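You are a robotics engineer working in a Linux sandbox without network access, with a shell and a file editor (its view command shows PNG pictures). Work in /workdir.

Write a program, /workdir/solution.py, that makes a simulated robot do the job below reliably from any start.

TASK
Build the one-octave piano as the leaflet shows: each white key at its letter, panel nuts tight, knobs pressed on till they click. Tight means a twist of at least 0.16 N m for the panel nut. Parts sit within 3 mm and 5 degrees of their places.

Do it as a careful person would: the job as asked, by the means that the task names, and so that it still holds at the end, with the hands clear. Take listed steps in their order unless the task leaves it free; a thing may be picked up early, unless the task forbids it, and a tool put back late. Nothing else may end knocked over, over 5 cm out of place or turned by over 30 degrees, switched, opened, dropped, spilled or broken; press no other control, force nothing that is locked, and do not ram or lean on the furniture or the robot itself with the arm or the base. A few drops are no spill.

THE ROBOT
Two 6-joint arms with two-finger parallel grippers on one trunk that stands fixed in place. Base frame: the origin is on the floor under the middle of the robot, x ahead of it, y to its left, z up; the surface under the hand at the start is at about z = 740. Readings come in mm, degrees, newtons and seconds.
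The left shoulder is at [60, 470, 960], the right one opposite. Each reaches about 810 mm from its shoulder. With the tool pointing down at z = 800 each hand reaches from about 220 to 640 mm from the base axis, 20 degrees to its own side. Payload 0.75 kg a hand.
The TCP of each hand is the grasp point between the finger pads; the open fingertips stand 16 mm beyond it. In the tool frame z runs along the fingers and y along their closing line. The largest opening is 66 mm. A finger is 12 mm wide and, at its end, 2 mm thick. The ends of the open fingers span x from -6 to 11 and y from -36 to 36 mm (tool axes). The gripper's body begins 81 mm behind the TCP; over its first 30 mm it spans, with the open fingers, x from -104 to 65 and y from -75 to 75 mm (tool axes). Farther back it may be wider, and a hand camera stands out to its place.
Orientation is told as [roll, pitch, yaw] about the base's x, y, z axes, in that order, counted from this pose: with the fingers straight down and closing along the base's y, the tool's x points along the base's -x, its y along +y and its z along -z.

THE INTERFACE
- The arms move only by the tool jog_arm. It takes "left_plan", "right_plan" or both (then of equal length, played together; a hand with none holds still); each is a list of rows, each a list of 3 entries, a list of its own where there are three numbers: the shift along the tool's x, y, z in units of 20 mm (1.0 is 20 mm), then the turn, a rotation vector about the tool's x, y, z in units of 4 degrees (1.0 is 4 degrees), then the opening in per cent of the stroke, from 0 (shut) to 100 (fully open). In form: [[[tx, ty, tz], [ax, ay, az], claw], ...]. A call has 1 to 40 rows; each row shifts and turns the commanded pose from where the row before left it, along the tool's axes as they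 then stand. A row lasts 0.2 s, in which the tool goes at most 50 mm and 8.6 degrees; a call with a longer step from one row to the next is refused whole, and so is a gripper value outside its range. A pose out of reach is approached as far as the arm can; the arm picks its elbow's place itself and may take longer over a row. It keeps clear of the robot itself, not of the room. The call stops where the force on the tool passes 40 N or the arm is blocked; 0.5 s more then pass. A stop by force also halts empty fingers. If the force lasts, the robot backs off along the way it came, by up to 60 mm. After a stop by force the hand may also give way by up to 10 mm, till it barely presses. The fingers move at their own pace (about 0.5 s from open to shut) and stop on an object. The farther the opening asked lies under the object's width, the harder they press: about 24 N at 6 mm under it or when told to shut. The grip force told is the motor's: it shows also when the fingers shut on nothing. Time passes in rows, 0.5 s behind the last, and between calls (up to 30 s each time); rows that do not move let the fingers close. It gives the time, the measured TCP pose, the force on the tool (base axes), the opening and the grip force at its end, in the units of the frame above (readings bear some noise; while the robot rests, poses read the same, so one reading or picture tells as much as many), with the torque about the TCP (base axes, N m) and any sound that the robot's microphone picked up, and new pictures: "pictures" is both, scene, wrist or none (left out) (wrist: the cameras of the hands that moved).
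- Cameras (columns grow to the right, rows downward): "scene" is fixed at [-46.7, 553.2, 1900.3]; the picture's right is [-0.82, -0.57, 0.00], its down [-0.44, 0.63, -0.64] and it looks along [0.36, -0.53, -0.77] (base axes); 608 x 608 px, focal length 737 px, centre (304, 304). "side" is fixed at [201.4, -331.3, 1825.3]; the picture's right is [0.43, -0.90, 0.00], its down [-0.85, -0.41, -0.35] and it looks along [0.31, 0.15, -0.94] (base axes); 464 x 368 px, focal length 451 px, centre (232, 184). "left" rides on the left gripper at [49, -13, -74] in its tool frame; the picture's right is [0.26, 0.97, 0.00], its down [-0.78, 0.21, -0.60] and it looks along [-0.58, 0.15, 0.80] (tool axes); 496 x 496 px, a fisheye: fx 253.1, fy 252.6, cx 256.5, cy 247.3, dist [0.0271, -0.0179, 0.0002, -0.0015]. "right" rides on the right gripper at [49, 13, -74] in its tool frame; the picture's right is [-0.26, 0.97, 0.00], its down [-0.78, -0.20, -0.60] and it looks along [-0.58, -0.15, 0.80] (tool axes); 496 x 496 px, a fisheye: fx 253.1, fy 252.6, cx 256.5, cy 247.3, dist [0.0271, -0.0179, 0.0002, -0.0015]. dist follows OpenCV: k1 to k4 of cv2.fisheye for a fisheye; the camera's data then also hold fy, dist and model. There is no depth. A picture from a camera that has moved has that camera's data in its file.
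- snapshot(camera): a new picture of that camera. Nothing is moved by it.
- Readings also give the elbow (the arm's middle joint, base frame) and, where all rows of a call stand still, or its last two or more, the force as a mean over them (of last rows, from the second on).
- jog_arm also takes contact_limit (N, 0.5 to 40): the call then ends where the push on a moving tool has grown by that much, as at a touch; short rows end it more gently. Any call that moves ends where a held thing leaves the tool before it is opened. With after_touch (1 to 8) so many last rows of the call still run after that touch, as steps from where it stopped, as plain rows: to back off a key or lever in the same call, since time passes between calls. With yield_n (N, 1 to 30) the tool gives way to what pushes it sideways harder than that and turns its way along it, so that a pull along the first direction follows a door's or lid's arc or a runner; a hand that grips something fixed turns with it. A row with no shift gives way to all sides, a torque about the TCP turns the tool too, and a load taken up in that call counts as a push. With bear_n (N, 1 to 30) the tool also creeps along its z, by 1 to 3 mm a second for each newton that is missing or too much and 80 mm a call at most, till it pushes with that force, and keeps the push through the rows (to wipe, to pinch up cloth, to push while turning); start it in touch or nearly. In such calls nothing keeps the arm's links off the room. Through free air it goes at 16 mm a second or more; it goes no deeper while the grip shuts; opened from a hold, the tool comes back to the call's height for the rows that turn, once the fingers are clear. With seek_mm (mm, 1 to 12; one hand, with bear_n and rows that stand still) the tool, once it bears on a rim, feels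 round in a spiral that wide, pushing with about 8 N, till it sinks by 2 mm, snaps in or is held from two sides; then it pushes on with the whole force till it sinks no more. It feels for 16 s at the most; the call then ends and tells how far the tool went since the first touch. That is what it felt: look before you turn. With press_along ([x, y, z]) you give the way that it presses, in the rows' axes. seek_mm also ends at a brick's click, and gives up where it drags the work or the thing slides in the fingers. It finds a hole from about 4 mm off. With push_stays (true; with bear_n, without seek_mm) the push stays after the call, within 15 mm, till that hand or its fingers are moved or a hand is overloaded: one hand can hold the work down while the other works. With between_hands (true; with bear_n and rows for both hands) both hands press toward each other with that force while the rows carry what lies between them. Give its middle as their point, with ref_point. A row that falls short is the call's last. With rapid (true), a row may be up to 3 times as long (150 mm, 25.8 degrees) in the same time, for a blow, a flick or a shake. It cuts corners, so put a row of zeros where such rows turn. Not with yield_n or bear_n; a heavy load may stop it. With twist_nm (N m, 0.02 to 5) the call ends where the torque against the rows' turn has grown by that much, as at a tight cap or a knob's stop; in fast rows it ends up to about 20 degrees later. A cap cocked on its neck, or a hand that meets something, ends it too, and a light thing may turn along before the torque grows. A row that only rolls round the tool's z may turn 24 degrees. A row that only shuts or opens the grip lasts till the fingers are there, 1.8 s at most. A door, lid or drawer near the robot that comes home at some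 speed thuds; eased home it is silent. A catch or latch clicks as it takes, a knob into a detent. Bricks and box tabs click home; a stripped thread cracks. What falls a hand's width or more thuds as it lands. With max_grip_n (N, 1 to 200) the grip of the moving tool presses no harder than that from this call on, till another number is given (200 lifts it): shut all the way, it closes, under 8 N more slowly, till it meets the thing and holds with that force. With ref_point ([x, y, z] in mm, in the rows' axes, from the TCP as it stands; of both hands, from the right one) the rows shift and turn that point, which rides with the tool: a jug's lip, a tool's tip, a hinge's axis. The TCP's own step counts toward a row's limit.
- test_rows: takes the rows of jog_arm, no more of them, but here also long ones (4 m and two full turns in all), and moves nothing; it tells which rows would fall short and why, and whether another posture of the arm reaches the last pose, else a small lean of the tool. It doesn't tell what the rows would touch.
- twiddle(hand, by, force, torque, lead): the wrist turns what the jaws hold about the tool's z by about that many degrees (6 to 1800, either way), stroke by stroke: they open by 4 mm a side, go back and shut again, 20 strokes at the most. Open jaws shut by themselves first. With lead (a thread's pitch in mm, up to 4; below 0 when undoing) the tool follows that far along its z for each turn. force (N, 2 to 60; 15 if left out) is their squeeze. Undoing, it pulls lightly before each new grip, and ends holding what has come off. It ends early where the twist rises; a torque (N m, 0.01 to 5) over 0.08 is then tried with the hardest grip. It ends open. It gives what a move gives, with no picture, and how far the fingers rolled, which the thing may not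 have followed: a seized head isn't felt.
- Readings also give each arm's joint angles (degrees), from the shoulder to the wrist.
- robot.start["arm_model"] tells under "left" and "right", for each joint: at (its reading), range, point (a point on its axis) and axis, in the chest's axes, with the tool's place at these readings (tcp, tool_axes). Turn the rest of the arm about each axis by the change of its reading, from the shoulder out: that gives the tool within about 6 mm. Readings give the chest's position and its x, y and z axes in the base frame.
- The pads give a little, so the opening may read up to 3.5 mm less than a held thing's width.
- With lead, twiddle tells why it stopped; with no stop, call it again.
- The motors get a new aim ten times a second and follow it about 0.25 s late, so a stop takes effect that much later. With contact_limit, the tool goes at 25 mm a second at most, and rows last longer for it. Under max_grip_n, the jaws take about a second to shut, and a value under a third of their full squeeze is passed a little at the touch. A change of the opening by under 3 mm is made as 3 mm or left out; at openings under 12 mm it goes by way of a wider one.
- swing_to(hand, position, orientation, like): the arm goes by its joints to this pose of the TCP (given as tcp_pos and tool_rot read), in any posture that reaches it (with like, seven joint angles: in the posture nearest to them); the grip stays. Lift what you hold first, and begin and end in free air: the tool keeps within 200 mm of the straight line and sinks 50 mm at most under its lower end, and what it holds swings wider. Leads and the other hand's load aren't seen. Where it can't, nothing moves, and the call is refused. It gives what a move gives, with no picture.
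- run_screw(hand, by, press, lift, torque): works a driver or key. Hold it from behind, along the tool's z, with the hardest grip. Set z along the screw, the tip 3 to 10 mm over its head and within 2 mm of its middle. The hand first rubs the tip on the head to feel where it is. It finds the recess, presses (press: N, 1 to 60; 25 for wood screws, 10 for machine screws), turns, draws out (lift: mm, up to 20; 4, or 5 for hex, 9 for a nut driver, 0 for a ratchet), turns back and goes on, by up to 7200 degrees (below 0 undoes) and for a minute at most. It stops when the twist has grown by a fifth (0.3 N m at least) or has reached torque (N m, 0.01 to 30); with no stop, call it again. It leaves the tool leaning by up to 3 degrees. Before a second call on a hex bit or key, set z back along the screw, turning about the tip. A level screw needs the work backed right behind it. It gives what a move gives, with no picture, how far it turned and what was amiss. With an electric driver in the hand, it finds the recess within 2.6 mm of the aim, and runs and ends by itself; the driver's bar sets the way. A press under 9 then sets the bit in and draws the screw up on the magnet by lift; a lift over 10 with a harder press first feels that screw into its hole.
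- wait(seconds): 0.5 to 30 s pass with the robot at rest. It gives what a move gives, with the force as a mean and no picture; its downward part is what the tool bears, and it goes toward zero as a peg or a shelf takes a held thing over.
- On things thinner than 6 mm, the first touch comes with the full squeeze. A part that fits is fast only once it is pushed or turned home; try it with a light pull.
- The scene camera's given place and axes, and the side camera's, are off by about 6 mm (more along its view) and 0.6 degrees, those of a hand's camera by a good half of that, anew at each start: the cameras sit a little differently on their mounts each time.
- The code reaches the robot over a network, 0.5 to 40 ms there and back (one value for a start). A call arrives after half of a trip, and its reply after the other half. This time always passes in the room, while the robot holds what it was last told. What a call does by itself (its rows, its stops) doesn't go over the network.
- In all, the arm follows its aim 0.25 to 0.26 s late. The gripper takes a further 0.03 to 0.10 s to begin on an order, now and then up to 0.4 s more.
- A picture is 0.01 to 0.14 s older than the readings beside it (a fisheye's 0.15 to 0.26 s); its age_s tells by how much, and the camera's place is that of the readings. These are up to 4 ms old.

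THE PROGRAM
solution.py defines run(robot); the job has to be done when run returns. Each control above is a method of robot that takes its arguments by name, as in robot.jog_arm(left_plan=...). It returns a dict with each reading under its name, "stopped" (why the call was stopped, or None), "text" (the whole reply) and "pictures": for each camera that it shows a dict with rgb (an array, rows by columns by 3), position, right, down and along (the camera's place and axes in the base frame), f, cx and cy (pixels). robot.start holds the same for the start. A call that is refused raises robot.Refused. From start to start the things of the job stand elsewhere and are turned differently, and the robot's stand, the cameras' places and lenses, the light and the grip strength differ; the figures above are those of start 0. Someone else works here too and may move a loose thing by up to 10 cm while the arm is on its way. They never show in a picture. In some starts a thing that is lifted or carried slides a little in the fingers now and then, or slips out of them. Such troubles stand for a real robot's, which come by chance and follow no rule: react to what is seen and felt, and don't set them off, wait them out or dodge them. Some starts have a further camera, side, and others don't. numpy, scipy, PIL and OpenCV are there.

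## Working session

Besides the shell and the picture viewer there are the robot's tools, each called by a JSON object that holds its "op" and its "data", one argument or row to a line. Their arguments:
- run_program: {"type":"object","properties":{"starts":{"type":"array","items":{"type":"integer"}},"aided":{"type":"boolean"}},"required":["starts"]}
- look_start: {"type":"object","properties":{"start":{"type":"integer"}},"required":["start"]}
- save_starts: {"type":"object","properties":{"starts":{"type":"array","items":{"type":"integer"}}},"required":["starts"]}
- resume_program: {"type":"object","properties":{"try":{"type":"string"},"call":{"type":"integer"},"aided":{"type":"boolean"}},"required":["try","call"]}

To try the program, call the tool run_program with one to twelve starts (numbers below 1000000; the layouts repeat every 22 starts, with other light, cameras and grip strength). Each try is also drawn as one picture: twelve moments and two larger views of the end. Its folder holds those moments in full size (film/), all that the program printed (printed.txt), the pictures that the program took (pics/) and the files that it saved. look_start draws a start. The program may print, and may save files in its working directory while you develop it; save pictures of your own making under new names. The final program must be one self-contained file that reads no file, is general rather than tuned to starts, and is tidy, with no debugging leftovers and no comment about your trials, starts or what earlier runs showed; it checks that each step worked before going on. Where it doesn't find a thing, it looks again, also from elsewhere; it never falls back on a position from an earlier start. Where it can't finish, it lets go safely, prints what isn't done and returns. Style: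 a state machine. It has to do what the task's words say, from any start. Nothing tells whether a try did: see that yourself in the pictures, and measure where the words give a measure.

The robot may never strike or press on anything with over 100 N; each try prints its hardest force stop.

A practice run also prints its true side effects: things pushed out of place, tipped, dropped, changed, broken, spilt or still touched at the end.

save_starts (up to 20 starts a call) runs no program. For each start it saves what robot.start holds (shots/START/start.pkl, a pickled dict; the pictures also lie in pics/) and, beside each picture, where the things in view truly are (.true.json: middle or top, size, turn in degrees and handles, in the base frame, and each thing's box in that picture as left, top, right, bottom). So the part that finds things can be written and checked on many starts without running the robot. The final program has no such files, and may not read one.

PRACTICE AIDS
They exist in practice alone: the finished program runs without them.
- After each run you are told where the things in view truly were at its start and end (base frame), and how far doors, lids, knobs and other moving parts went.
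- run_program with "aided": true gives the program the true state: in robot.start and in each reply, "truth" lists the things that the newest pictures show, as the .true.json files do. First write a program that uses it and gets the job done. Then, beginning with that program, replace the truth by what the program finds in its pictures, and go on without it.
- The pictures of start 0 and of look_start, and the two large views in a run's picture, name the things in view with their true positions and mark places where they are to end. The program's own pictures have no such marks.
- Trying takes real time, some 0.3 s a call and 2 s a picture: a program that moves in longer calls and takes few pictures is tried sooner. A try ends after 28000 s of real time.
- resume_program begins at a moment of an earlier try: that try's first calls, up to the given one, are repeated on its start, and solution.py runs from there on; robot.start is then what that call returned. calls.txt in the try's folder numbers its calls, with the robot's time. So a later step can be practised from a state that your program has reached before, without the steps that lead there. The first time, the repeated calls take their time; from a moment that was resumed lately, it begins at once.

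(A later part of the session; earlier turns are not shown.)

```bash
cd /workdir; cat lib/40_world.py
```

```text
# ---------------------------------------------------------------- what is where

JOINT_DOUBT = np.array([0.6, 0.7, 0.7, 2.8, 2.8, 3.5])
STAND_DOUBT = np.array([4.5, 4.5, 3.0, 0.35, 0.35, 0.0])
POSTURE_DOUBT = np.array([0.7, 0.7, 0.9, 0.22, 0.22, 0.12])
READING_DOUBT = np.array([0.15, 0.15, 0.12, 0.05, 0.05, 0.05])
GRIPPED, SLIDING = np.array([0.8, 0.15, 0.7, 0.35, 1.0, 0.3]), np.array([2.5, 0.25, 2.5, 0.5, 5.0, 0.4])
LEVEL = np.diag([1, 1, 0, 0, 0, 1])


class Hand:
    """The true pose of a tool: the readings with steady errors of stand and joints, and a rest that changes with posture."""

    def __init__(self, side, slot, q):
        self.side, self.slot, self.q = side, slice(slot, slot + 18), q
        self.errors, self.mount, self.parent, self.anchored = np.zeros((3, 6)), None, None, False
        self.shoulder = shift(*SHOULDER[side])

    @property
    def stand(self):
        return self.shoulder @ twist(self.errors[0]) @ inv(self.shoulder)

    @property
    def pose(self):
        return self.stand @ forward(self.side, self.q + self.errors[1]) @ twist(self.errors[2])

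    @property
    def camera(self):
        return self.pose @ self.mount

    def readings_for(self, T):
        return inverse(self.side, inv(self.stand) @ T @ inv(twist(self.errors[2]))) - self.errors[1]

    def freedom(self):
        return np.hstack([adjoint(inv(self.pose) @ self.shoulder), jacobian(self.side, self.q + self.errors[1]), np.eye(6)])

    def correct(self, change):
        self.errors = self.errors + change.reshape(3, 6)


class Thing:
    """A piece of the kit, with its pose on the table, in a hand or in the case."""

    def __init__(self, part, slot):
        self.part, self.slot = part, slice(slot, slot + 6)
        self.parent, self.local, self.found = None, None, False
        self.agreement, self.edges, self.misses = 0.0, 0.0, 0
        self.letters, self.nearest = np.zeros(len(WHITES)), np.inf

    @property
    def shape(self):
        return self.part.shape

    @property
    def pose(self):
        return self.local if self.parent is None else self.parent.pose @ self.local

    @property
    def least_edges(self):
        return 6 if self.shape.round else 100 if self.part is CASE else 0.3 * self.shape.radius

    @property
    def recognised(self):
        return self.part.kind != 'white' or (self.nearest < 200 and WHITES[self.letters.argmax()] is self.part)

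    def freedom(self):
        return np.eye(6)

    def correct(self, change):
        if self.local is not None:
            self.local = self.local @ twist(change)


class World:
    """One Kalman filter over the errors of both arms and the poses of all things."""

    def __init__(self, joints):
        self.hands = {side: Hand(side, 18 * i, q) for i, (side, q) in enumerate(joints.items())}
        self.things = [Thing(part, 36 + 6 * i) for i, part in enumerate([CASE, *LEAFLET])]
        self.case = self.things[0]
        self.nodes = [*self.hands.values(), *self.things]
        self.P = np.diag(np.r_[np.tile(np.r_[STAND_DOUBT, JOINT_DOUBT, POSTURE_DOUBT], 2), np.zeros(6 * len(self.things))] ** 2)
        self.fixtures, self.front, self.case_at_first = {}, 0.0, None

    def thing(self, part):
        return next(t for t in self.things if t.part is part)

    def loose(self):
        return [t for t in self.things[1:] if t.found and t.parent is None]

    def family(self, thing):
        """A thing and all that sits in it."""
        return [t for t in self.things if thing in (t, t.parent)]

    def shape_of(self, thing):
        return assembled(tuple(t.part for t in self.family(thing)[1:])) if thing is self.case else thing.shape

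    def obstacles(self, without=()):
        """Shapes and poses of all that a hand must not touch."""
        things = [t for t in self.things if t.found and t not in without]
        pins = [(PINS, self.case.pose)] if self.case in things else []
        return [(t.shape, t.pose) for t in things] + pins + [f for f in self.fixtures.items() if f[0] not in without]

    def note_fixtures(self):
        """Where the parts first lay tells where the table reaches and where battens and leaflet stand."""
        panel, case = self.thing(PANEL), self.case.pose
        if not self.front:
            self.case_at_first = case
            self.fixtures[LEAFLET_STAND] = on_table(case[0, 3] + CASE.shape.hi[1] + 35, case[1, 3], 0)
            self.front = min(apply(t.pose, t.shape.edges[:, :3])[:, 0].min() for t in self.things if t.found) + 5
        if panel.found and BATTENS not in self.fixtures:
            self.fixtures[BATTENS] = panel.pose

    def may_lie(self, shape, pose):
        """False for what is seen off the table's front, or on the leaflet behind the case."""
        x, y = (pose - (self.case_at_first if self.front else self.case.pose))[:2, 3]
        return apply(pose, shape.edges[:, :3])[:, 0].min() > self.front - 45 and (x < 100 or abs(y) > 170)

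    # ---- the filter

    def sway(self, node):
        """How the state's errors move a hand or thing, as a twist of the base frame."""
        S = np.zeros((6, len(self.P)))
        while node is not None:
            S[:, node.slot] = adjoint(node.pose) @ node.freedom()
            node = node.parent
        return S

    def relative(self, thing, other_sway):
        return adjoint(inv(thing.pose)) @ (self.sway(thing) - other_sway)

    def correct(self, change):
        for node in self.nodes:
            node.correct(change[node.slot])

    def save(self):
        return self.P.copy(), [dict(vars(node)) for node in self.nodes]

    def restore(self, saved):
        self.P = saved[0].copy()
        for node, fields in zip(self.nodes, saved[1]):
            vars(node).update(fields)

    def gain(self, H, information):
        return self.P @ H.T @ np.linalg.inv(np.eye(len(H)) + information @ H @ self.P @ H.T)

    def shrink(self, H, information):
        self.P = self.P - self.gain(H, information) @ information @ H @ self.P
        self.P = (self.P + self.P.T) / 2

    def loosen(self, thing, sigma, about=np.eye(4)):
        """A thing may have moved by sigma, in the axes of a frame that is given in its own."""
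        A = adjoint(about) * sigma
        self.P[thing.slot, thing.slot] += A @ A.T

    def put(self, thing, pose, sigma, parent=None):
        """Forget what was known of a thing's pose and begin anew."""
        self.P[thing.slot, :] = self.P[:, thing.slot] = 0
        thing.parent, thing.local = parent, pose if parent is None else inv(parent.pose) @ pose
        for t in self.family(thing):
            t.found, t.misses = True, 0
        self.loosen(thing, sigma)

    def sight(self, hand, thing, pose, sigma):
        """A thing is seen lying at this pose; its place on the table shares the errors of the hand that sees it."""
        self.put(thing, pose, np.zeros(6))
        here, A = shift(*pose[:3, 3]), np.eye(len(self.P))
        A[thing.slot] = adjoint(inv(pose) @ here) @ LEVEL @ adjoint(inv(here)) @ self.sway(hand)
        self.P = A @ self.P @ A.T
        self.loosen(thing, sigma)

    def lose(self, thing):
        """A thing is no longer where it was; its pose stays as the place to begin the search."""
        thing.parent, thing.local = None, thing.pose
        for t in self.family(thing):
            t.found = False

    def attach(self, thing, parent):
        """From now on the thing moves with this hand or thing, or lies still."""
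        A = np.eye(len(self.P))
        A[thing.slot] = self.relative(thing, self.sway(parent))
        self.P = A @ self.P @ A.T
        thing.parent, thing.local = parent, thing.pose if parent is None else inv(parent.pose) @ thing.pose

    def moved(self, hand, q):
        step = untwist(inv(forward(hand.side, hand.q)) @ forward(hand.side, q))
        keep, rest = math.exp(-norm(step[:3]) / 120 - norm(step[3:]) / 30), slice(hand.slot.stop - 6, hand.slot.stop)
        hand.q, hand.errors = q, hand.errors * [[1], [1], [keep]]
        self.P[rest, :] *= keep
        self.P[:, rest] *= keep
        self.P[rest, rest] += np.diag((1 - keep ** 2) * POSTURE_DOUBT ** 2 + READING_DOUBT ** 2)

    # ---- pictures

    def scene(self, hand, things):
        back = inv(hand.camera)
        return [(t.shape, back @ t.pose) for t in things]

    def others(self, hand, thing=None):
        without = self.family(thing) if thing else []
        return self.scene(hand, [t for t in self.things if t.found and t not in without])

    def look(self, hand, view, focus=None):
        """Take in a picture, catch up with what has slid, drop what has gone and seek what is missing."""
        if not hand.anchored:
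            if not self.anchor(hand, view):
                return
        elif self.case.found or not self.find_case(hand, view):
            self.observe(hand, view)
        changed = False
        for thing in self.things:
            if thing.parent is self.case and (thing is not focus or self.case.agreement < 0.4):
                continue
            if thing.found and thing.edges > thing.least_edges and thing.agreement < (0.5 if thing in (focus, self.case) else 0.3):
                changed |= self.catch_up(hand, view, thing, thing is focus)
            elif thing.edges > thing.least_edges:
                thing.misses = 0
        for thing in self.things:
            if thing.found and thing.parent is None and (thing.agreement > 0.3 or thing is focus):
                changed |= self.read_letter(hand, view, thing, thing is focus and not thing.recognised)
        if self.search(hand, view) or changed:
            self.observe(hand, view)

    def anchor(self, hand, view):
        """Learn how a hand truly stands from a first clear sight of the case; True if that worked."""
        before = self.save()
        if self.case.found:
            good = self.observe(hand, view, 40) and self.case.agreement > 0.5 and self.case.edges > 120
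        else:
            good = self.find_case(hand, view)
        if not good:
            self.restore(before)
        hand.anchored = good
        return good

    def catch_up(self, hand, view, thing, urgent):
        """Seek a thing that the picture does not bear out, close to where it was; True if its state changed."""
        sigma, about = (5, 7, 0.3, 0.1, 0.1, 5) if thing.parent is None else (2, 2, 4, 5, 3, 2), np.eye(4)
        if thing.parent is hand:
            sigma, about = SLIDING, inv(thing.local) @ shift(*TIP)
        T, agreement, edges = fit(view, self.shape_of(thing), inv(hand.camera) @ thing.pose, sigma, self.others(hand, thing), about)
        if agreement > max(0.5, thing.agreement + 0.15) and edges > thing.least_edges:
            self.put(thing, hand.camera @ T, np.zeros(6), thing.parent)
            self.loosen(thing, np.multiply(sigma, 0.5), about)
            return True
        thing.misses += (thing.agreement < 0.3) * (2 if urgent else 1)
        if thing.misses >= 2 and thing.parent is None:
            self.lose(thing)
        return not thing.found

    def find_wall(self, views):
        """The dark joint between table and wall, from pictures with their cameras' poses."""
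        x, y = np.arange(330, 750, 5.0), np.arange(-800, -540, 2.0)
        valleys = []
        for view, camera in views:
            uv = view.project(apply(inv(camera), np.stack(np.broadcast_arrays(x[:, None], y, TABLE_Z), -1)))
            level = np.ma.array(np.log(view.colours(uv, 0.6).mean(2).clip(0) + 5), mask=~view.sees(uv))
            valleys.append(2 * level[:, 8:-8] - level[:, 16:] - level[:, :-16])
        depth = np.ma.median(np.ma.vstack(valleys), 0).filled(0)
        if depth.min() < -0.2:
            self.fixtures[WALL] = on_table(500, y[8 + depth.argmin()], 0)

    def observe(self, hand, view, guesses=14):
        """Take in a picture, from other guesses too if the camera's place is doubtful; True if the picture fits."""
        before, best, rng = self.save(), (-1.0, None), np.random.default_rng(0)
        guess, (variance, axes) = np.zeros(len(self.P)), np.linalg.eigh(self.P)
        for _ in range(guesses):
            quality, doubtful = self.refine(hand, view, guess)
            if not doubtful or quality > 0.62:
                return quality > 0.4
            best = max(best, (quality, self.save()), key=lambda b: b[0])
            self.restore(before)
            guess = axes @ (np.sqrt(np.abs(variance)) * rng.normal(size=len(guess)))
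        if best[0] > 0.5:
            self.restore(best[1])
        return best[0] > 0.5

    def refine(self, hand, view, guess):
        """Fit all found things to a picture.  Give the share of edges that agree, and whether most began far off."""
        things, total, doubtful = [t for t in self.things if t.found], guess.copy(), None
        self.correct(guess)
        for t in self.things:
            t.agreement = t.edges = 0.0
        for (scale, reach), finer in zip((*STAGES, (1, 2.5)), (10, 4, 0, 0)):
            scene, sway, last = self.scene(hand, things), self.sway(hand), reach < 3
            H = np.array([self.relative(t, sway) for t in things])
            distance = np.array([max(norm(apply(T, shape.middle)), 80) for shape, T in scene])
            variance = np.einsum('tij,tij->ti', H @ self.P, H) * [[1] * 3 + [math.radians(t.shape.radius) ** 2] * 3 for t in things]
            doubt = 2 * np.sqrt(np.abs(variance.sum(1))) * view.focal[0] / distance
            which = [i for i, t in enumerate(things) if doubt[i] >= finer and distance[i] < 520 and not (last and t.agreement < 0.3)]
            doubtful = doubt[distance < 520].min(initial=np.inf) > 10 if doubtful is None else doubtful
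            if not which:
                self.correct(-total * last)
                continue
            sure = [i for i, t in enumerate(things) if last or (t.parent is hand and scale <= 2)]
            probes = Probes(view, scene, which, scale, reach, sure)
            stack, change = H[which].reshape(-1, len(self.P)), np.zeros(len(self.P))
            for spread in spreads(scale, reach):
                found, w = probes.nearest((probes.slope * (H @ change)[probes.thing]).sum(1), spread)
                blocks = [self.evidence(probes, i, found, w / scale ** 2, distance[i]) for i in which]
                information = block_diag(*[b[:, :6] for b in blocks])
                pull = np.concatenate([b[:, 6] for b in blocks])
                change = self.gain(stack, information) @ (pull + information @ stack @ total) - total
            if last:
                self.shrink(stack, information)
            elif scale == 1:
                at = (probes.slope * (H @ change)[probes.thing]).sum(1)
                for i in which:
                    things[i].agreement, things[i].edges = probes.agreement(at, i)
            self.correct(change)
            total += change
        quality = self.pooled(things)[0]
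        self.case.agreement, self.case.edges = self.pooled(self.family(self.case))
        return quality, doubtful

    @staticmethod
    def pooled(things):
        edges = sum(t.edges for t in things)
        return sum(t.agreement * t.edges for t in things) / (edges + 10), edges

    @staticmethod
    def evidence(probes, i, found, w, distance):
        """Information matrix and pull of one thing's edges, held to what the shape's own errors allow."""
        mine = probes.thing == i
        J = probes.slope[mine]
        block = (J.T * w[mine]) @ np.c_[J, found[mine]] * 5 / (1 + probes.strength[mine].sum() / 30)
        floor = np.array([0.05 + 0.0015 * distance] * 3 + [0.08] * 3) ** 2
        return np.linalg.solve(np.eye(6) + block[:, :6] * floor, block)

    def find_case(self, hand, view):
        """Find the case in a picture whose camera is known only roughly; True if that worked."""
        before, top = self.save(), TopView(view, hand.camera, self.others(hand), 20 + len(self.family(self.case)) / 2)
        for (x, y, yaw), half in itertools.product(top.candidates(self.shape_of(self.case), 2, 0.3), (0, 180)):
            self.sight(hand, self.case, on_table(x, y, yaw + half), (12, 12, 0.05, 0.02, 0.02, 4))
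            if self.observe(hand, view) and self.case.agreement > 0.58 and self.case.edges > 150:
                return True
            self.restore(before)
        return False

    def search(self, hand, view):
        """Look through a picture for the things that are missing; True if any turned up."""
        news, tops, lost = False, {}, [t for t in self.things[1:] if not t.found and t.parent is None]
        for kind in dict.fromkeys(t.part.kind for t in lost):
            missing = [t for t in lost if t.part.kind == kind]
            z, height = (BATTEN_HEIGHT, 22) if kind == 'panel' else (0, 10)
            if height not in tops:
                tops[height] = TopView(view, hand.camera, self.others(hand), height)
            for x, y, yaw in tops[height].candidates(missing[0].shape, len(missing) + 2):
                best = self.examine(hand, view, missing[0].part, on_table(x, y, yaw, z)) if missing else None
                if best and best[0].kind == kind:
                    part, pose = best
                    thing = next((t for t in missing if t.part is part), missing[0])
                    missing.remove(thing)
                    self.sight(hand, thing, pose @ shift((tail_x(part) - tail_x(thing.part)) / 2), (3, 3, 0.05, 0.02, 0.02, 2))
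                    thing.letters, thing.nearest = np.zeros(len(WHITES)), np.inf
                    self.read_letter(hand, view, thing, True)
                    news, tops = True, {}
        return news

    def examine(self, hand, view, part, guess):
        """The part and pose that a place in the picture shows, or None."""
        camera, others, best = hand.camera, self.others(hand), (0.0, None, None)
        variants = [WHITES[i] for i in (0, 1, 2, 7)] if part.kind == 'white' else [NUTS[0], *KNOBS] if part.shape.round else [part]
        for variant, half in itertools.product(variants, (0,) if part.shape.round else (0, 180)):
            start = inv(camera) @ guess @ turn(2, half) @ shift(-0.7 * tail_x(variant))
            T, agreement, edges = fit(view, variant.shape, start, (5, 7, 0.5, 0.2, 0.2, 5), others)
            lo, hi = variant.shape.lo - 4, variant.shape.hi + 4
            score = agreement + likeness(view, variant.shape, T, (lo[0], hi[0], lo[1], hi[1], min(hi[2] - 4, 12)), others)
            if edges > 0.5 * variant.shape.radius * 200 / norm(T[:3, 3]) and score > best[0]:
                best = score, variant, camera @ T
        if best[0] < 1.2 or not self.may_lie(best[1].shape, best[2]):
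            return None
        return best[1], on_table(*best[2][:2, 3], yaw_of(best[2]), guess[2, 3] - TABLE_Z)

    def read_letter(self, hand, view, thing, urgent):
        """Weigh the letters that a loose white key may bear, and share them out anew; True if one was read."""
        T = inv(hand.camera) @ thing.pose
        letter = apply(T, [(x, y, KEY_HEIGHT) for x in (-6, 6) for y in (-57, -45)])
        distance = norm(letter.mean(0))
        if thing.part.kind != 'white' or (distance > 0.85 * thing.nearest and not urgent) or not view.sees(view.project(letter)).all():
            return False
        others, scores, poses = self.others(hand, thing), [], {}
        for part in WHITES:
            start = T @ shift((tail_x(thing.part) - tail_x(part)) / 2)
            poses[part], agreement, _ = fit(view, part.shape, start, (3, 1.5, 0.3, 0.1, 0.1, 2), others)
            scores.append(agreement + likeness(view, part.shape, poses[part], (-9, 9, -60, -42, KEY_HEIGHT), others))
        thing.letters = thing.letters + (np.array(scores) - max(scores)) * (200 / distance) ** 2
        thing.nearest = min(thing.nearest, distance)
        loose = [t for t in self.things if t.part.kind == 'white' and t.parent is None]
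        parts = [t.part for t in loose]
        votes = [[t.letters[WHITE_NAMES.index(p.name)] * t.found for p in parts] for t in loose]
        for t, k in zip(loose, linear_sum_assignment(votes, maximize=True)[1]):
            if t is thing or (t.found and parts[k] is not t.part):
                t.local = t.local @ (inv(T) @ poses[parts[k]] if t is thing else shift((tail_x(t.part) - tail_x(parts[k])) / 2))
                self.loosen(t, (2, 0.5, 0, 0, 0, 1.5))
            t.part = parts[k]
        return True
```

```bash
cd /workdir; cat lib/30_arm_model.py lib/50_arm.py lib/60_plan.py
```

```text
# ---------------------------------------------------------------- the arm's geometry

SHOULDER = dict(left=np.array([60.0, 470.0, 960.0]), right=np.array([60.0, -470.0, 960.0]))
UPPER_ARM, FOREARM, HAND = (59.55, 0.0, 300.0), 300.0, 199.8
UPPER_LENGTH, UPPER_ANGLE = math.hypot(*UPPER_ARM), math.degrees(math.atan2(UPPER_ARM[0], UPPER_ARM[2]))
JOINT_LOW, JOINT_HIGH = np.array([-100, -60, 24, -100, 9, -170]), np.array([100, 69.3, 165, 100, 122, 170])


def forward(side, q):
    """The tool's pose at the six joint angles."""
    elbow = shift(*SHOULDER[side]) @ turn(2, q[0]) @ turn(1, q[1]) @ shift(*UPPER_ARM)
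    return elbow @ turn(1, q[2]) @ shift(z=FOREARM) @ turn(2, q[3]) @ turn(1, q[4]) @ turn(2, q[5]) @ shift(z=HAND)


def jacobian(side, q):
    """The twists of the tool, in its own axes, for one degree of each joint."""
    back = inv(forward(side, q))
    return np.stack([untwist(back @ forward(side, q + 0.01 * e)) / 0.01 for e in np.eye(6)], 1)


def inverse(side, T):
    """The joint angles that bring the tool to each pose T, or as near as the stretched arm comes."""
    x, y, z = np.moveaxis(T[..., :3, 3] - HAND * T[..., :3, 2] - SHOULDER[side], -1, 0)
    span = np.clip(np.sqrt(x * x + y * y + z * z), 50, UPPER_LENGTH + FOREARM - 1e-6)
    bend = np.arccos((span ** 2 - UPPER_LENGTH ** 2 - FOREARM ** 2) / (2 * UPPER_LENGTH * FOREARM))
    rise = np.arccos((span ** 2 + UPPER_LENGTH ** 2 - FOREARM ** 2) / (2 * span * UPPER_LENGTH))
    waist, shoulder = np.arctan2(y, x), np.arctan2(np.hypot(x, y), z) - rise
    c, s, cp, sp = (f(angle)[..., None] for angle in (waist, shoulder + bend) for f in (np.cos, np.sin))
    out, across = c * T[..., 0, :3] + s * T[..., 1, :3], c * T[..., 1, :3] - s * T[..., 0, :3]
    down, along = cp * out - sp * T[..., 2, :3], sp * out + cp * T[..., 2, :3]
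    wrist = np.arctan2(across[..., 2], down[..., 2]), np.arccos(np.clip(along[..., 2], -1, 1)), np.arctan2(along[..., 1], -along[..., 0])
    return np.degrees(np.stack([waist, shoulder, bend, *wrist], -1)) + (0, -UPPER_ANGLE, UPPER_ANGLE, 0, 0, 0)


# ---------------------------------------------------------------- moving an arm

TIP = np.array([3.7, 0.0, 16.0])


class Trouble(Exception):
    """A step did not work."""


def line(side, start, end, step):
    """Poses on the straight way between two tool poses, rolling the way round that the wrist can."""
    lean = Rotation.align_vectors([end[:3, 2]], [start[:3, 2]])[0].as_rotvec(degrees=True)
    change, roll = inverse(side, end) - inverse(side, start), yaw_of(inv(twist(np.r_[0, 0, 0, lean]) @ start) @ end)
    roll += 360 * round((change[5] - change[0] - roll) / 360)
    n = int(max(norm(end[:3, 3] - start[:3, 3]) / step, math.hypot(roll, norm(lean)) / min(5.0, step / 3))) + 1
    return [frame((twist(np.r_[0, 0, 0, u * lean]) @ start @ turn(2, u * roll))[:3, :3], start[:3, 3] + u * (end[:3, 3] - start[:3, 3]))
            for u in np.arange(1, n + 1) / n]


def angles_of(T):
    return Rotation.from_matrix((T @ DOWN)[:3, :3]).as_euler('xyz', degrees=True)


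def pose_from(position, angles):
    return frame(Rotation.from_euler('xyz', angles, degrees=True).as_matrix(), position) @ DOWN


def on_grid(T):
    """A pose as coarse as the robot keeps its command."""
    return pose_from(T[:3, 3].round(1), angles_of(T).round(2))


class Arm:
    """Drives one soft arm to true poses.  It aims beyond each joint's sag and friction, and learns both."""
    FULL_GAP = 66.0
    ROCK = np.array([0.6, 0.7, 0.0])
    STIFFNESS = 3750.0
    SAG, SAG_RANGE = np.array([0.0, -1.2, -0.45, 0.0, 0.0, 0.0]), np.array([0.12, 0.5, 0.35, 0.25, 0.3, 0.25])
    FRICTION = np.array([0.15, 0.88, 0.43, 0.1, 0.1, 0.1])

    def __init__(self, robot, world, side):
        self.robot, self.world, self.side, self.hand = robot, world, side, world.hands[side]
        self.sag, self.friction = self.SAG, self.FRICTION
        self.opening, self.reply, self.doubt, self.clicks = self.FULL_GAP, robot.start, 1.0, 0
        self.aim, self.aim_known, self.rows_sent = self.reading(robot.start, side), False, 0

    @staticmethod
    def reading(reply, side):
        return pose_from(reply[side + '_tcp_pos'], reply[side + '_tool_rot'])

    @property
    def pose(self):
        return self.hand.pose

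    @property
    def gap(self):
        return self.reply[self.side + '_finger_gap']

    @property
    def thrust(self):
        return self.reply[self.side + '_contact_force'][2]

    @property
    def torque(self):
        return -self.reading(self.reply, self.side)[:3, 2] @ self.reply[self.side + '_ft_torque']

    def call(self, control, **arguments):
        try:
            self.reply = getattr(self.robot, control)(**arguments)
        except self.robot.Refused as refusal:
            raise Trouble(f'the robot refused a move ({refusal})') from refusal
        self.clicks += bool(re.search('heard:.*(snap|click)', self.reply['text']))
        self.world.moved(self.hand, inverse(self.side, self.reading(self.reply, self.side)))
        return self.reply

    def regain_aim(self):
        """Command a pose outright, where the hand stands; this also clears what rounding has added up."""
        self.aim, self.aim_known, self.rows_sent = on_grid(forward(self.side, self.hand.q + self.sag)), True, 0
        self.call('swing_to', hand=self.side, position=self.aim[:3, 3].tolist(), orientation=angles_of(self.aim).tolist(),
                  like=list(self.reply[self.side + '_joint angles']))

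    def row(self, step=np.zeros(6)):
        step = np.r_[step[:3].round(1), step[3:].round(2)]
        self.aim, self.rows_sent = on_grid(self.aim @ twist(step)), self.rows_sent + step.any()
        return [(step[:3] / 20).tolist(), (step[3:] / 4).tolist(), 100 * float(min(self.opening / self.FULL_GAP, 1))]

    def send(self, aims, rest, picture=False, **options):
        """Play commanded poses as rows, and some rows of rest; True if they all ran."""
        rows = []
        for aim in aims:
            step = untwist(inv(self.aim) @ aim)
            for left in range(int(max(norm(step[:3]) / 48, norm(step[3:]) / 8.3)) + 1, 0, -1):
                rows.append(self.row(untwist(inv(self.aim) @ aim) / left))
        return self.play(rows + [self.row()] * rest, picture, **options)

    def play(self, rows, picture=False, **options):
        while rows:
            batch, rows = rows[:40], rows[40:]
            self.call('jog_arm', **{self.side + '_plan': batch}, pictures='wrist' if picture and not rows else 'none', **options)
            if self.reply['stopped']:
                self.aim, self.aim_known = on_grid(forward(self.side, self.hand.q + self.sag)), False
                return False
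        return True

    def roll_to(self, angle, pace, sink=0.0, picture=False, **options):
        """Turn the last joint alone, by so many degrees a row, sinking by so many mm a turn; True if it got there."""
        by = angle - self.hand.q[5]
        n = int(abs(by) / pace) + 1
        rows = [self.row(np.array([0, 0, sink / 360, 0, 0, 1]) * by / n) for _ in range(n)]
        return self.play(rows + [self.row()] * picture, picture, **options)

    def follow(self, poses, picture=False, free=True):
        """Lead the tool through true poses.  In free air, where it comes to rest teaches sag and friction."""
        q = np.vstack([self.hand.q, self.hand.readings_for(np.array(poses))])
        way = np.clip((q[1:] - q[np.maximum(np.arange(len(poses)) - 1, 0)]) / 0.04, -1, 1)
        aims = [forward(self.side, v) for v in q[1:] + self.sag + way * self.friction]
        if not self.send(aims, 2 if picture else 1, picture):
            raise Trouble(f'the {self.side} arm was stopped ({self.reply["stopped"]})')
        self.doubt = min(self.doubt + 0.15 + np.abs(q[-1] - q[0])[:3].sum() / 20, 1.5)
        self.aim_known &= bool(q[:, 2].min() > 18 and not (free and np.abs(q[-1] - self.hand.q).max() > 2.2))
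        if free and self.thrust > 22:
            raise Trouble(f'the {self.side} hand has met something')
        if free and self.aim_known and self.thrust < 8:
            steady = np.abs(q[-1] - q[max(len(q) - 3, 0)])[:3].min() > 0.1 and len(poses) < 4
            gain = self.doubt / (self.doubt + 1) if steady else 0.25
            short = gain * np.clip(q[-1] - self.hand.q, -0.6, 0.6) * (np.abs(way[-1]) > 0.9)
            self.doubt *= 1 - gain * steady
            self.sag = np.clip(self.sag + 0.7 * short, self.SAG - self.SAG_RANGE, self.SAG + self.SAG_RANGE)
            self.friction = np.clip(self.friction + 0.3 * short * way[-1], 0.6 * self.FRICTION, 1.45 * self.FRICTION)

    def move(self, *goals, step=20.0, picture=False, free=True):
        """Go straight from goal to goal, slowing down before the last."""
        poses = [self.pose]
        for goal in goals:
            poses += line(self.side, poses[-1], goal, step)
        last = untwist(inv(poses[-1]) @ poses[-2])
        if norm(last[:3]) > 5 or norm(last[3:]) > 1.5:
            poses[-1:-1] = [poses[-1] @ twist(u * last) for u in (0.35, 0.08)]
        self.follow(poses[1:], picture, free)

    def rocked(self, pose, notches, point=TIP):
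        """A pose tipped about a point of the tool.  One notch more at each step keeps every joint turning, so that none sticks."""
        pivot = apply(pose, point)
        return shift(*pivot) @ twist(np.r_[0, 0, 0, turn(2, self.hand.q[0])[:3, :3] @ self.ROCK * notches]) @ shift(*-pivot) @ pose

    def step_to(self, goal, picture=False, free=True):
        """A short, exact move."""
        self.follow([self.pose @ twist(0.55 * untwist(inv(self.pose) @ goal)), goal], picture, free)

    def push(self, pose, force):
        """Bear straight down on what the tool meets at this pose, by aiming each joint beyond it."""
        q = self.hand.readings_for(pose)
        levers = np.degrees((pose[:3, :3] @ jacobian(self.side, q)[:3])[2])
        return self.send([forward(self.side, q + self.sag - levers * force / self.STIFFNESS)], 3)

    def miss(self, goal, points=TIP):
        """How far these points of the tool lie from where the goal has them."""
        return apply(self.pose, points) - apply(goal, points)

    def set_opening(self, opening, picture=False):
        self.opening = opening
        self.send([], 6, picture)

    def picture(self):
        """The newest picture of this hand."""
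        reply = self.reply if self.side in self.reply['pictures'] else self.robot.snapshot(camera=self.side)
        return reply['pictures'][self.side]


# ---------------------------------------------------------------- grips, ways and free room

JOINT_MARGIN = np.array([5, 1.2, 5, 5, 4, 5])
EASY_REACH, TRUNK_X = 572.0, 252.0
HOVER, RELEASE, ELBOW_ROOM, SWAY, TUG_STEPS = 42.0, 4.0, 40.0, 0.08, 12
Grip = namedtuple('Grip', 'tool held width span cost final')
Leg = namedtuple('Leg', 'side grip opening spot')
Tug = namedtuple('Tug', 'grip opening poses')


def pinches(x, y, z, headings, width, cost, final=True, leans=range(-30, 46, 5)):
    """Grips with the fingertips at one place of a part, the camera toward each heading, at every lean toward it."""
    found = []
    for heading, lean in itertools.product(headings, leans):
        tool = shift(x, y, z + 5 * abs(math.sin(math.radians(lean)))) @ turn(2, heading) @ turn(1, lean) @ turn(0, 180) @ shift(*-TIP)
        found.append(Grip(tool, tool, width, width, cost + (lean / 16) ** 2, final and abs(lean) < 26))
    return found


@functools.cache
def grips(part):
    found = []
    if part.kind == 'white':
        x, width = float(part.shape.boxes[-3, 0].mean()), float(np.ptp(part.shape.boxes[-3, 0]))
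        for y, z, heading in itertools.product((-12, 3, 16, 27), (3, 7), (-90, 90)):
            found += pinches(x, y, z, [heading], width, ((y - 10) / 16) ** 2 + z / 4 + 2 * (heading > 0))
        found += pinches(0, -45, 3, (-90, 90), 22.6, 5, False) + pinches(x, 50, 3, (-90, 90), width, 3, False)
        found += pinches(tail_x(part), 44.7, 14.5, (0, 180), 13, 3.5)
    elif part.kind == 'black':
        for y, heading in itertools.product((-25, -12, 0), (-90, 90)):
            found += pinches(0, y, 14.5, [heading], 10.7, ((y - 8) / 16) ** 2 + 1.5 * (heading > 0))
        for y in (-30, 8, 32):
            found += pinches(0, y, 3, (-90, 90), 11.7, ((y - 8) / 20) ** 2, False)
        found += pinches(0, 24.7, 14.5, (0, 180), 13, 4, False)
    elif part.kind == 'board':
        for x in (-45, -30, -15, 0, 15, 30, 45):
            found += pinches(x, 8.9, 3, (0, 180), 12.4, (x / 22) ** 2)
    elif part.kind == 'panel':
        for x in (-25, 0, 25):
            found += pinches(x, 0, 1.2, (0, 180), 58, (x / 20) ** 2)
    elif part.kind == 'case':
        leans = (-20, -10, 0, 10, 20)
        for side in (-1, 1):
            for x in (25, 75):
                found += pinches(side * x, -79.9, 13.2, (0, 180), 4.2, 1, leans=leans) + pinches(side * x, 79, 38, (0, 180), 6, 1, leans=(-5, 0, 5))
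            for y, z in ((-68, 15), (-25, 15), (33, 37), (70, 37)):
                found += pinches(side * 107.5, y, z, (-90, 90), 21, 0, leans=leans)
            found += pinches(side * STUD_X, STUD_Y, 57.5, (0, 90, 180, 270), 5, 5, leans=(0,))
    else:
        found = pinches(0, 0, 4, range(0, 360, 30), 2 * float(part.shape.hi[0]), 0, False)
        found = [g._replace(final=True, tool=g.tool @ shift(TIP[0]), held=g.held @ shift(TIP[0])) if g.cost == 0 else g for g in found]
    return found


def skewed(grip, yaw, roll):
    """A grip that comes in askew, for the sake of reach; the part swings into line as the fingers shut."""
    tip, a, b = apply(grip.tool, TIP), math.radians(abs(yaw)), math.radians(abs(roll))
    span = round(grip.width / math.cos(a) + 22 * math.tan(a) + 16 * b)
    swing = turn(2, yaw) @ twist(np.r_[0, 0, 0, roll * np.cross(grip.tool[:3, 1], (0, 0, 1))])
    tool = shift(*tip + (0, 0, (span / 2 + 5) * b)) @ swing @ shift(*-tip) @ grip.tool
    return grip._replace(tool=tool, span=span, cost=grip.cost + (yaw / 11) ** 2 + (roll / 5) ** 2)


@functools.cache
def hand_points(gap, sway=0.0):
    """Points on the skin of the fingers, the camera and the gripper's body; sway widens the fingers toward their roots."""
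    points = [(x, side * (gap / 2 + y), 16 - back) for back in (0, 3, 6, 9, 13, 18, 25, 35, 46) for side in (-1, 1)
              for x in np.linspace(-1.3 - (0.36 + sway) * back, 8.7 + (0.21 + sway) * back, 5) for y in (0, 1.8 + (0.42 + sway) * back)]
    wide = 27 + 61 * sway
    points += itertools.product((-wide, 0, wide), (-gap / 2 - wide, -gap / 2, gap / 2, gap / 2 + wide), (-45,))
    points += itertools.product((35, 65), (-30, 0, 30), (-66,))
    points += itertools.product(np.linspace(-104, 65, 7), np.linspace(-75, 75, 7), (-81,))
    points += itertools.product((-104, 65), (-75, 75), (-111,))
    return np.array(points)


def skin(shape):
    """Points on the edges of a shape."""
    return shape.edges[::3, :3]


def spread_out(poses, points):
    return points @ np.swapaxes(poses[:, :3, :3], 1, 2) + poses[:, None, :3, 3]


def raised(T, height):
    return shift(z=height) @ T


def clearance(X, solids, up_to):
    """For each set of points, how far it stays from these shapes at their poses."""
    least = np.full(X.shape[:2], up_to)
    for shape, T in solids:
        local = (X - T[:3, 3]) @ T[:3, :3]
        near = ((local > shape.lo - up_to) & (local < shape.hi + up_to)).all(2)
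        if near.any():
            least[near] = np.minimum(least[near], shape.distance(local[near]))
    return least.min(1, initial=up_to)


def gap_between(thing, solids):
    return clearance(apply(thing.pose, skin(thing.shape))[None], solids, ELBOW_ROOM)[0]


class Planner:
    """Chooses grips, ways and places that the arms reach and that touch nothing."""

    def __init__(self, world):
        self.world, self.sway = world, SWAY

    def clearance(self, X, without=(), up_to=20.0):
        return clearance(X, self.world.obstacles(without), up_to)

    def strain(self, side, tools):
        """A cost for nearing the trunk or the ends of the joints at these poses and above them; infinite beyond."""
        q = self.world.hands[side].readings_for(np.stack([tools, raised(tools, HOVER)]))
        room = (np.minimum(q - JOINT_LOW, JOINT_HIGH - q) / JOINT_MARGIN - 1).min((0, 2))
        room = np.minimum(room, (tools[:, 0, 3] - HAND * tools[:, 0, 2] - TRUNK_X) / 12)
        return np.where(room > 0, 3 * np.exp(-np.abs(room) / 1.8), np.inf)

    def rate(self, side, choices, pose, play, without=()):
        """The cost of having each grip, opened by play, on a part at this pose; infinite where it cannot be."""
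        tools = pose @ np.array([g.tool for g in choices])
        cost = self.strain(side, tools)
        k = np.flatnonzero(np.isfinite(cost))
        if len(k):
            X = spread_out(tools[k], np.array([hand_points(min(choices[i].span + play, Arm.FULL_GAP), self.sway * (play > RELEASE)) for i in k]))
            room = np.minimum(self.clearance(X, without, 6.0), 1.5 * (X[..., 2].min(1) - TABLE_Z))
            cost[k] += np.where(room > 0.2, 1.5 * np.exp(-np.abs(room) / 1.5), np.inf)
        return cost

    def pick_costs(self, side, thing, choices, without=()):
        """The cost of each grip on a thing where it lies, and the opening to come down with."""
        plays = np.array([12.0, 8.0, 5.0])
        costs = np.array([self.rate(side, choices, thing.pose, play, without) + (12 - play) / 4 for play in plays])
        return costs.min(0), np.array([g.span for g in choices]) + plays[costs.argmin(0)]

    def seat_costs(self, thing, choices, seat, drops=np.array([3.0, 0.0])):
        """The cost of each grip for fitting a part, and how high above its seat it has to be let go."""
        costs = np.array([self.rate('right', choices, raised(self.world.case.pose @ seat, drop), RELEASE, [thing]) + drop / 2 for drop in drops])
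        return costs.min(0), drops[costs.argmin(0)]

    def fitting(self, thing, grip):
        """The seat of a held part, turned as suits wrist and camera if the part is round, and the height to let go at."""
        options, grip = [], grip._replace(tool=inv(thing.local), span=grip.width)
        for yaw in range(0, 360, 15) if thing.shape.round else [0]:
            seat = thing.part.seat @ turn(2, yaw)
            cost, drop = self.seat_costs(thing, [grip], seat, np.array([4.5, 3.0, 1.5, 0.0]))
            hand = self.world.hands['right']
            roll = hand.readings_for(self.world.case.pose @ seat @ grip.tool)[5]
            cost += (roll / 110) ** 4 + max(roll, 0) / 40 * (thing.part.kind == 'nut') + norm((seat @ grip.tool @ hand.mount)[:2, 3]) / 30
            options.append((cost[0], seat, drop[0]))
        return min(options, key=lambda o: o[0])[1:]

    def turning_grip(self, nut):
        """The grip on a nut that leaves the wrist the most room to turn it."""
        finals = [g for g in grips(nut.part) if g.final]
        return min(finals, key=lambda g: abs(self.world.hands['right'].readings_for(nut.pose @ g.tool)[5] + 110))

    def handiest(self, part):
        """The thing to serve as this part: of loose ones that are alike, the one that is easiest to take."""
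        def trouble(thing):
            choices = grips(thing.part)
            return min((self.pick_costs(side, thing, choices)[0] + [g.cost + 8 * (side == 'left' or not g.final) for g in choices]).min()
                       for side in SHOULDER)

        thing = self.world.thing(part)
        alike = [t for t in self.world.loose() if t.part.kind == part.kind]
        if part.kind in ('black', 'nut') and thing.parent is None and alike:
            best = min(alike, key=trouble)
            thing.part, best.part = best.part, part
        return self.world.thing(part)

    def leg(self, thing):
        """The next move of a part: straight to its seat, or to a spot on the table from where it can go there."""
        finals = [g for g in grips(thing.part) if g.final]
        at_seat = self.seat_costs(thing, finals, thing.part.seat)[0] + [g.cost for g in finals]
        if thing.shape.round:
            at_seat[:] = at_seat.min()
        if not np.isfinite(at_seat).any():
            return None
        costs, openings = self.pick_costs('right', thing, finals)
        k = np.argmin(costs + at_seat)
        direct = Leg('right', finals[k], openings[k], None) if np.isfinite(costs[k] + at_seat[k]) else None
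        if costs[k] + at_seat[k] < at_seat.min() + 6:
            return direct
        cost, ferry = self.ferry(thing, self.picks(thing), finals, at_seat)
        return ferry if cost + 3 < costs[k] + at_seat[k] else direct

    def aside(self, thing, picks, reserved=()):
        """A leg that ends on the table, away from the reserved shapes; None if there is none."""
        finals = [g for g in grips(thing.part) if g.final]
        return self.ferry(thing, picks, finals, np.array([g.cost for g in finals]), reserved)[1]

    def spots(self, thing, reserved):
        """Free places on the table, with a cost for a near neighbour."""
        yaws = [0] if thing.shape.round else range(0, 360, 20)
        poses = np.array([on_table(x, y, yaw) for x in range(290, 620, 25) for y in range(-500, 260, 25) for yaw in yaws])
        X = spread_out(poses, thing.shape.edges[::8, :3])
        fit = (X[:, :, 0].min(1) > self.world.front) & (clearance(X, reserved, ELBOW_ROOM + 1) > ELBOW_ROOM)
        room = self.clearance(X[fit], [thing], 25.0)
        return poses[fit][room > 9], (25 - room[room > 9]) / 8

    def ferry(self, thing, picks, finals, at_seat, reserved=()):
        """The cheapest way, by one of these picks, to a spot where a final grip can be had: its cost and its leg."""
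        spots, crowded = self.spots(thing, reserved)
        after = np.array([self.strain('right', spots @ finals[k].tool) + at_seat[k] for k in np.argsort(at_seat)[:12]]).min(0)
        after = np.where(np.isfinite(after), after, 30 + norm(spots[:, :2, 3] - SHOULDER['right'][:2]) / 20) + crowded
        after += norm(spots[:, :2, 3] - thing.pose[:2, 3]) / 300
        options = []
        for cost, side, grip, opening in picks:
            total = cost / 2 + self.strain(side, spots @ grip.held) + after
            options += [(total[i], Leg(side, grip, opening, spots[i])) for i in np.argsort(total)[:10]]
        best = np.inf, None
        for cost, leg in sorted(options, key=lambda o: o[0])[:40]:
            cost += self.rate(leg.side, [leg.grip._replace(tool=leg.grip.held, span=leg.grip.width)], leg.spot, 10, [thing])[0]
            best = min(best, (cost, leg), key=lambda o: o[0])
        return best

    def picks(self, thing):
        """The best ways for either hand to take a thing, skewed ones only if need be: cost, side, grip and opening."""
        options, plain = [], grips(thing.part)
        for skews in ([], [(yaw, 0) for yaw in (-30, -15, 15, 30)], itertools.product((-30, -15, 0, 15, 30), (-15, 15))):
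            choices = [skewed(g, *skew) for skew in skews for g in plain if not g.final and thing.part.kind in ('white', 'black')]
            choices = choices if skews else plain
            for side in SHOULDER if choices else ():
                costs, openings = self.pick_costs(side, thing, choices)
                costs += [g.cost for g in choices]
                options += [(costs[k], side, choices[k], openings[k]) for k in np.argsort(costs)[:10] if np.isfinite(costs[k])]
            if any(option[0] < 14 for option in options):
                break
        return options

    def stretch(self, case_poses, parts):
        """How far the farthest of these seats lies from the right shoulder."""
        seats = spread_out(case_poses, np.array([part.seat[:3, 3] for part in parts]))
        return norm(seats[..., :2] - self.world.hands['right'].stand[:2, 3] - SHOULDER['right'][:2]).max(1)

    def tugs(self, without=()):
        """All ways to slide the case by one of its walls, each with its cost."""
        case, choices = self.world.case, grips(CASE)
        costs, openings = self.pick_costs('right', case, choices, without)
        costs += [g.cost for g in choices]
        places = {tuple(apply(choices[k].tool, TIP)[:2].round()): k for k in np.argsort(-costs) if np.isfinite(costs[k])}
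        rim, inside = np.vstack([CASE.shape.edges[::3, :3] * (1, 1, 0) + (0, 0, z) for z in (1, 18)]), [*self.world.family(case), *without]
        rim = rim[(np.abs(rim[:, :2]) > CASE.shape.hi[:2] - 1).any(1)]
        margin = min(9.0, self.clearance(apply(case.pose, rim)[None], inside)[0] - 0.5)
        for (place, k), heading in itertools.product(places.items(), range(0, 360, 15)):
            poses = self.slide(case.pose, np.array(place), heading)
            turned = np.abs([yaw_of(inv(self.world.case_at_first) @ T) for T in poses])
            free = (self.clearance(spread_out(poses, rim), inside, 10.0) > margin) & np.isfinite(self.strain('right', poses @ choices[k].tool))
            for n in np.flatnonzero(np.logical_and.accumulate(free & (turned < 22)))[2:]:
                yield 0.6 * n + 0.3 * turned[n] + 2 * costs[k], Tug(choices[k], openings[k], poses[:n + 1])

    def pull(self, parts, without=()):
        """The best tug for bringing these seats nearer; None if there is no room."""
        def far(pose):
            return max(self.stretch(pose[None], parts)[0], EASY_REACH)

        options = sorted(((cost + far(tug.poses[-1]), tug) for cost, tug in self.tugs(without)), key=lambda o: o[0])
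        return next((tug for cost, tug in options[:120] if cost < far(self.world.case.pose) - 6 and (without or self.leaves_room(tug))), None)

    def make_room(self, thing):
        """A short tug after which a thing that lies close to the case can be taken; None if there is none."""
        options = sorted((o for o in self.tugs() if gap_between(thing, [(CASE.shape, o[1].poses[-1])]) > 30), key=lambda o: o[0])
        return next((tug for _, tug in options[:120] if self.can_take(thing, tug.poses[-1]) and self.leaves_room(tug)), None)

    def can_take(self, thing, case_pose):
        """True if a hand could get at a thing, were the case at this pose."""
        case, before = self.world.case, self.world.case.local
        case.local = case_pose
        costs = [self.rate(side, grips(thing.part), thing.pose, 10).min() for side in SHOULDER]
        case.local = before
        return np.isfinite(costs).any()

    def leaves_room(self, tug):
        """True if a tug, even one that goes a little too far, leaves the parts next to the case to be taken."""
        ends = [poses[-1] @ inv(poses[-2]) @ poses[-1] for poses in (tug.poses, tug.poses[:TUG_STEPS])]
        return all(self.can_take(t, T) or not self.can_take(t, self.world.case.pose)
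                   for t, T in itertools.product(self.world.loose(), ends) if gap_between(t, [(CASE.shape, T)]) < ELBOW_ROOM)

    def clearing(self, thing, parts):
        """A part that keeps the hands from this thing, or the case from the arm, and a leg that takes it away; None if there is none."""
        movable = [t for t in self.world.loose() if t.part is not PANEL]
        if self.picks(thing):
            tug = self.pull(parts, movable)
            reserved = [(CASE.shape, T) for T in tug.poses[::-3]] if tug else []
        else:
            reserved, movable = [(thing.shape, thing.pose)], [t for t in movable if t is not thing]
        for other in sorted(movable, key=lambda t: gap_between(t, reserved)):
            leg = self.aside(other, self.picks(other), reserved) if gap_between(other, reserved) < 0.7 * ELBOW_ROOM else None
            if leg:
                return other, leg
        return None

    @staticmethod
    def slide(pose, place, heading, step=6.0, gyration=150.0):
        """The poses of the case while one place of it is pulled along a straight line."""
        poses, way = [], step * turn(2, heading)[:3, 0]
        for _ in range(28):
            v = way @ pose[:3, :3]
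            angle = math.degrees((place[0] * v[1] - place[1] * v[0]) / (gyration ** 2 + place @ place))
            pose = shift(*way) @ pose @ shift(*place) @ turn(2, angle) @ shift(*-place)
            poses.append(pose)
        return np.array(poses)

    def within_reach(self, side, tool):
        """The pose, drawn toward the shoulder if the arm is too short for it."""
        inward = np.r_[(SHOULDER[side] - tool[:3, 3])[:2], 0]
        poses = np.array([shift(*(d * inward / norm(inward))) @ tool for d in range(0, 400, 2)])
        return poses[np.argmax(self.world.hands[side].readings_for(poses)[:, 2] > JOINT_LOW[2] + 1)]

    def hover(self, side, tool, gap):
        """A pose over a grip from which to look at it."""
        poses = np.array([self.within_reach(side, raised(tool, HOVER + more)) for more in range(0, 60, 8)])
        free = self.clearance(spread_out(poses, hand_points(gap)), [WALL, LEAFLET_STAND]) > 9
        return poses[np.argmax(free) if free.any() else -1]

    def way(self, side, goal, gap, held=None):
        """Goals for going up, across at the lowest safe height, and down to a pose."""
        start, points = self.world.hands[side].pose, hand_points(gap)
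        if held:
            points = np.vstack([points, apply(held.local, skin(held.shape))])
        lowest = [apply(T, points)[:, 2].min() - TABLE_Z for T in (start, goal)]
        for height in range(40, 150, 8):
            ends = [self.within_reach(side, raised(T, max(0, height - low))) for T, low in zip((start, goal), lowest)]
            X = spread_out(np.array([ends[0], *line(side, *ends, 10)]), points)
            if self.clearance(X[:, X[..., 2].min(0) < TABLE_Z + 90], [held, WALL, LEAFLET_STAND]).min() > 12 and X[..., 2].min() > TABLE_Z + 33:
                break
        return [*ends, goal]
```

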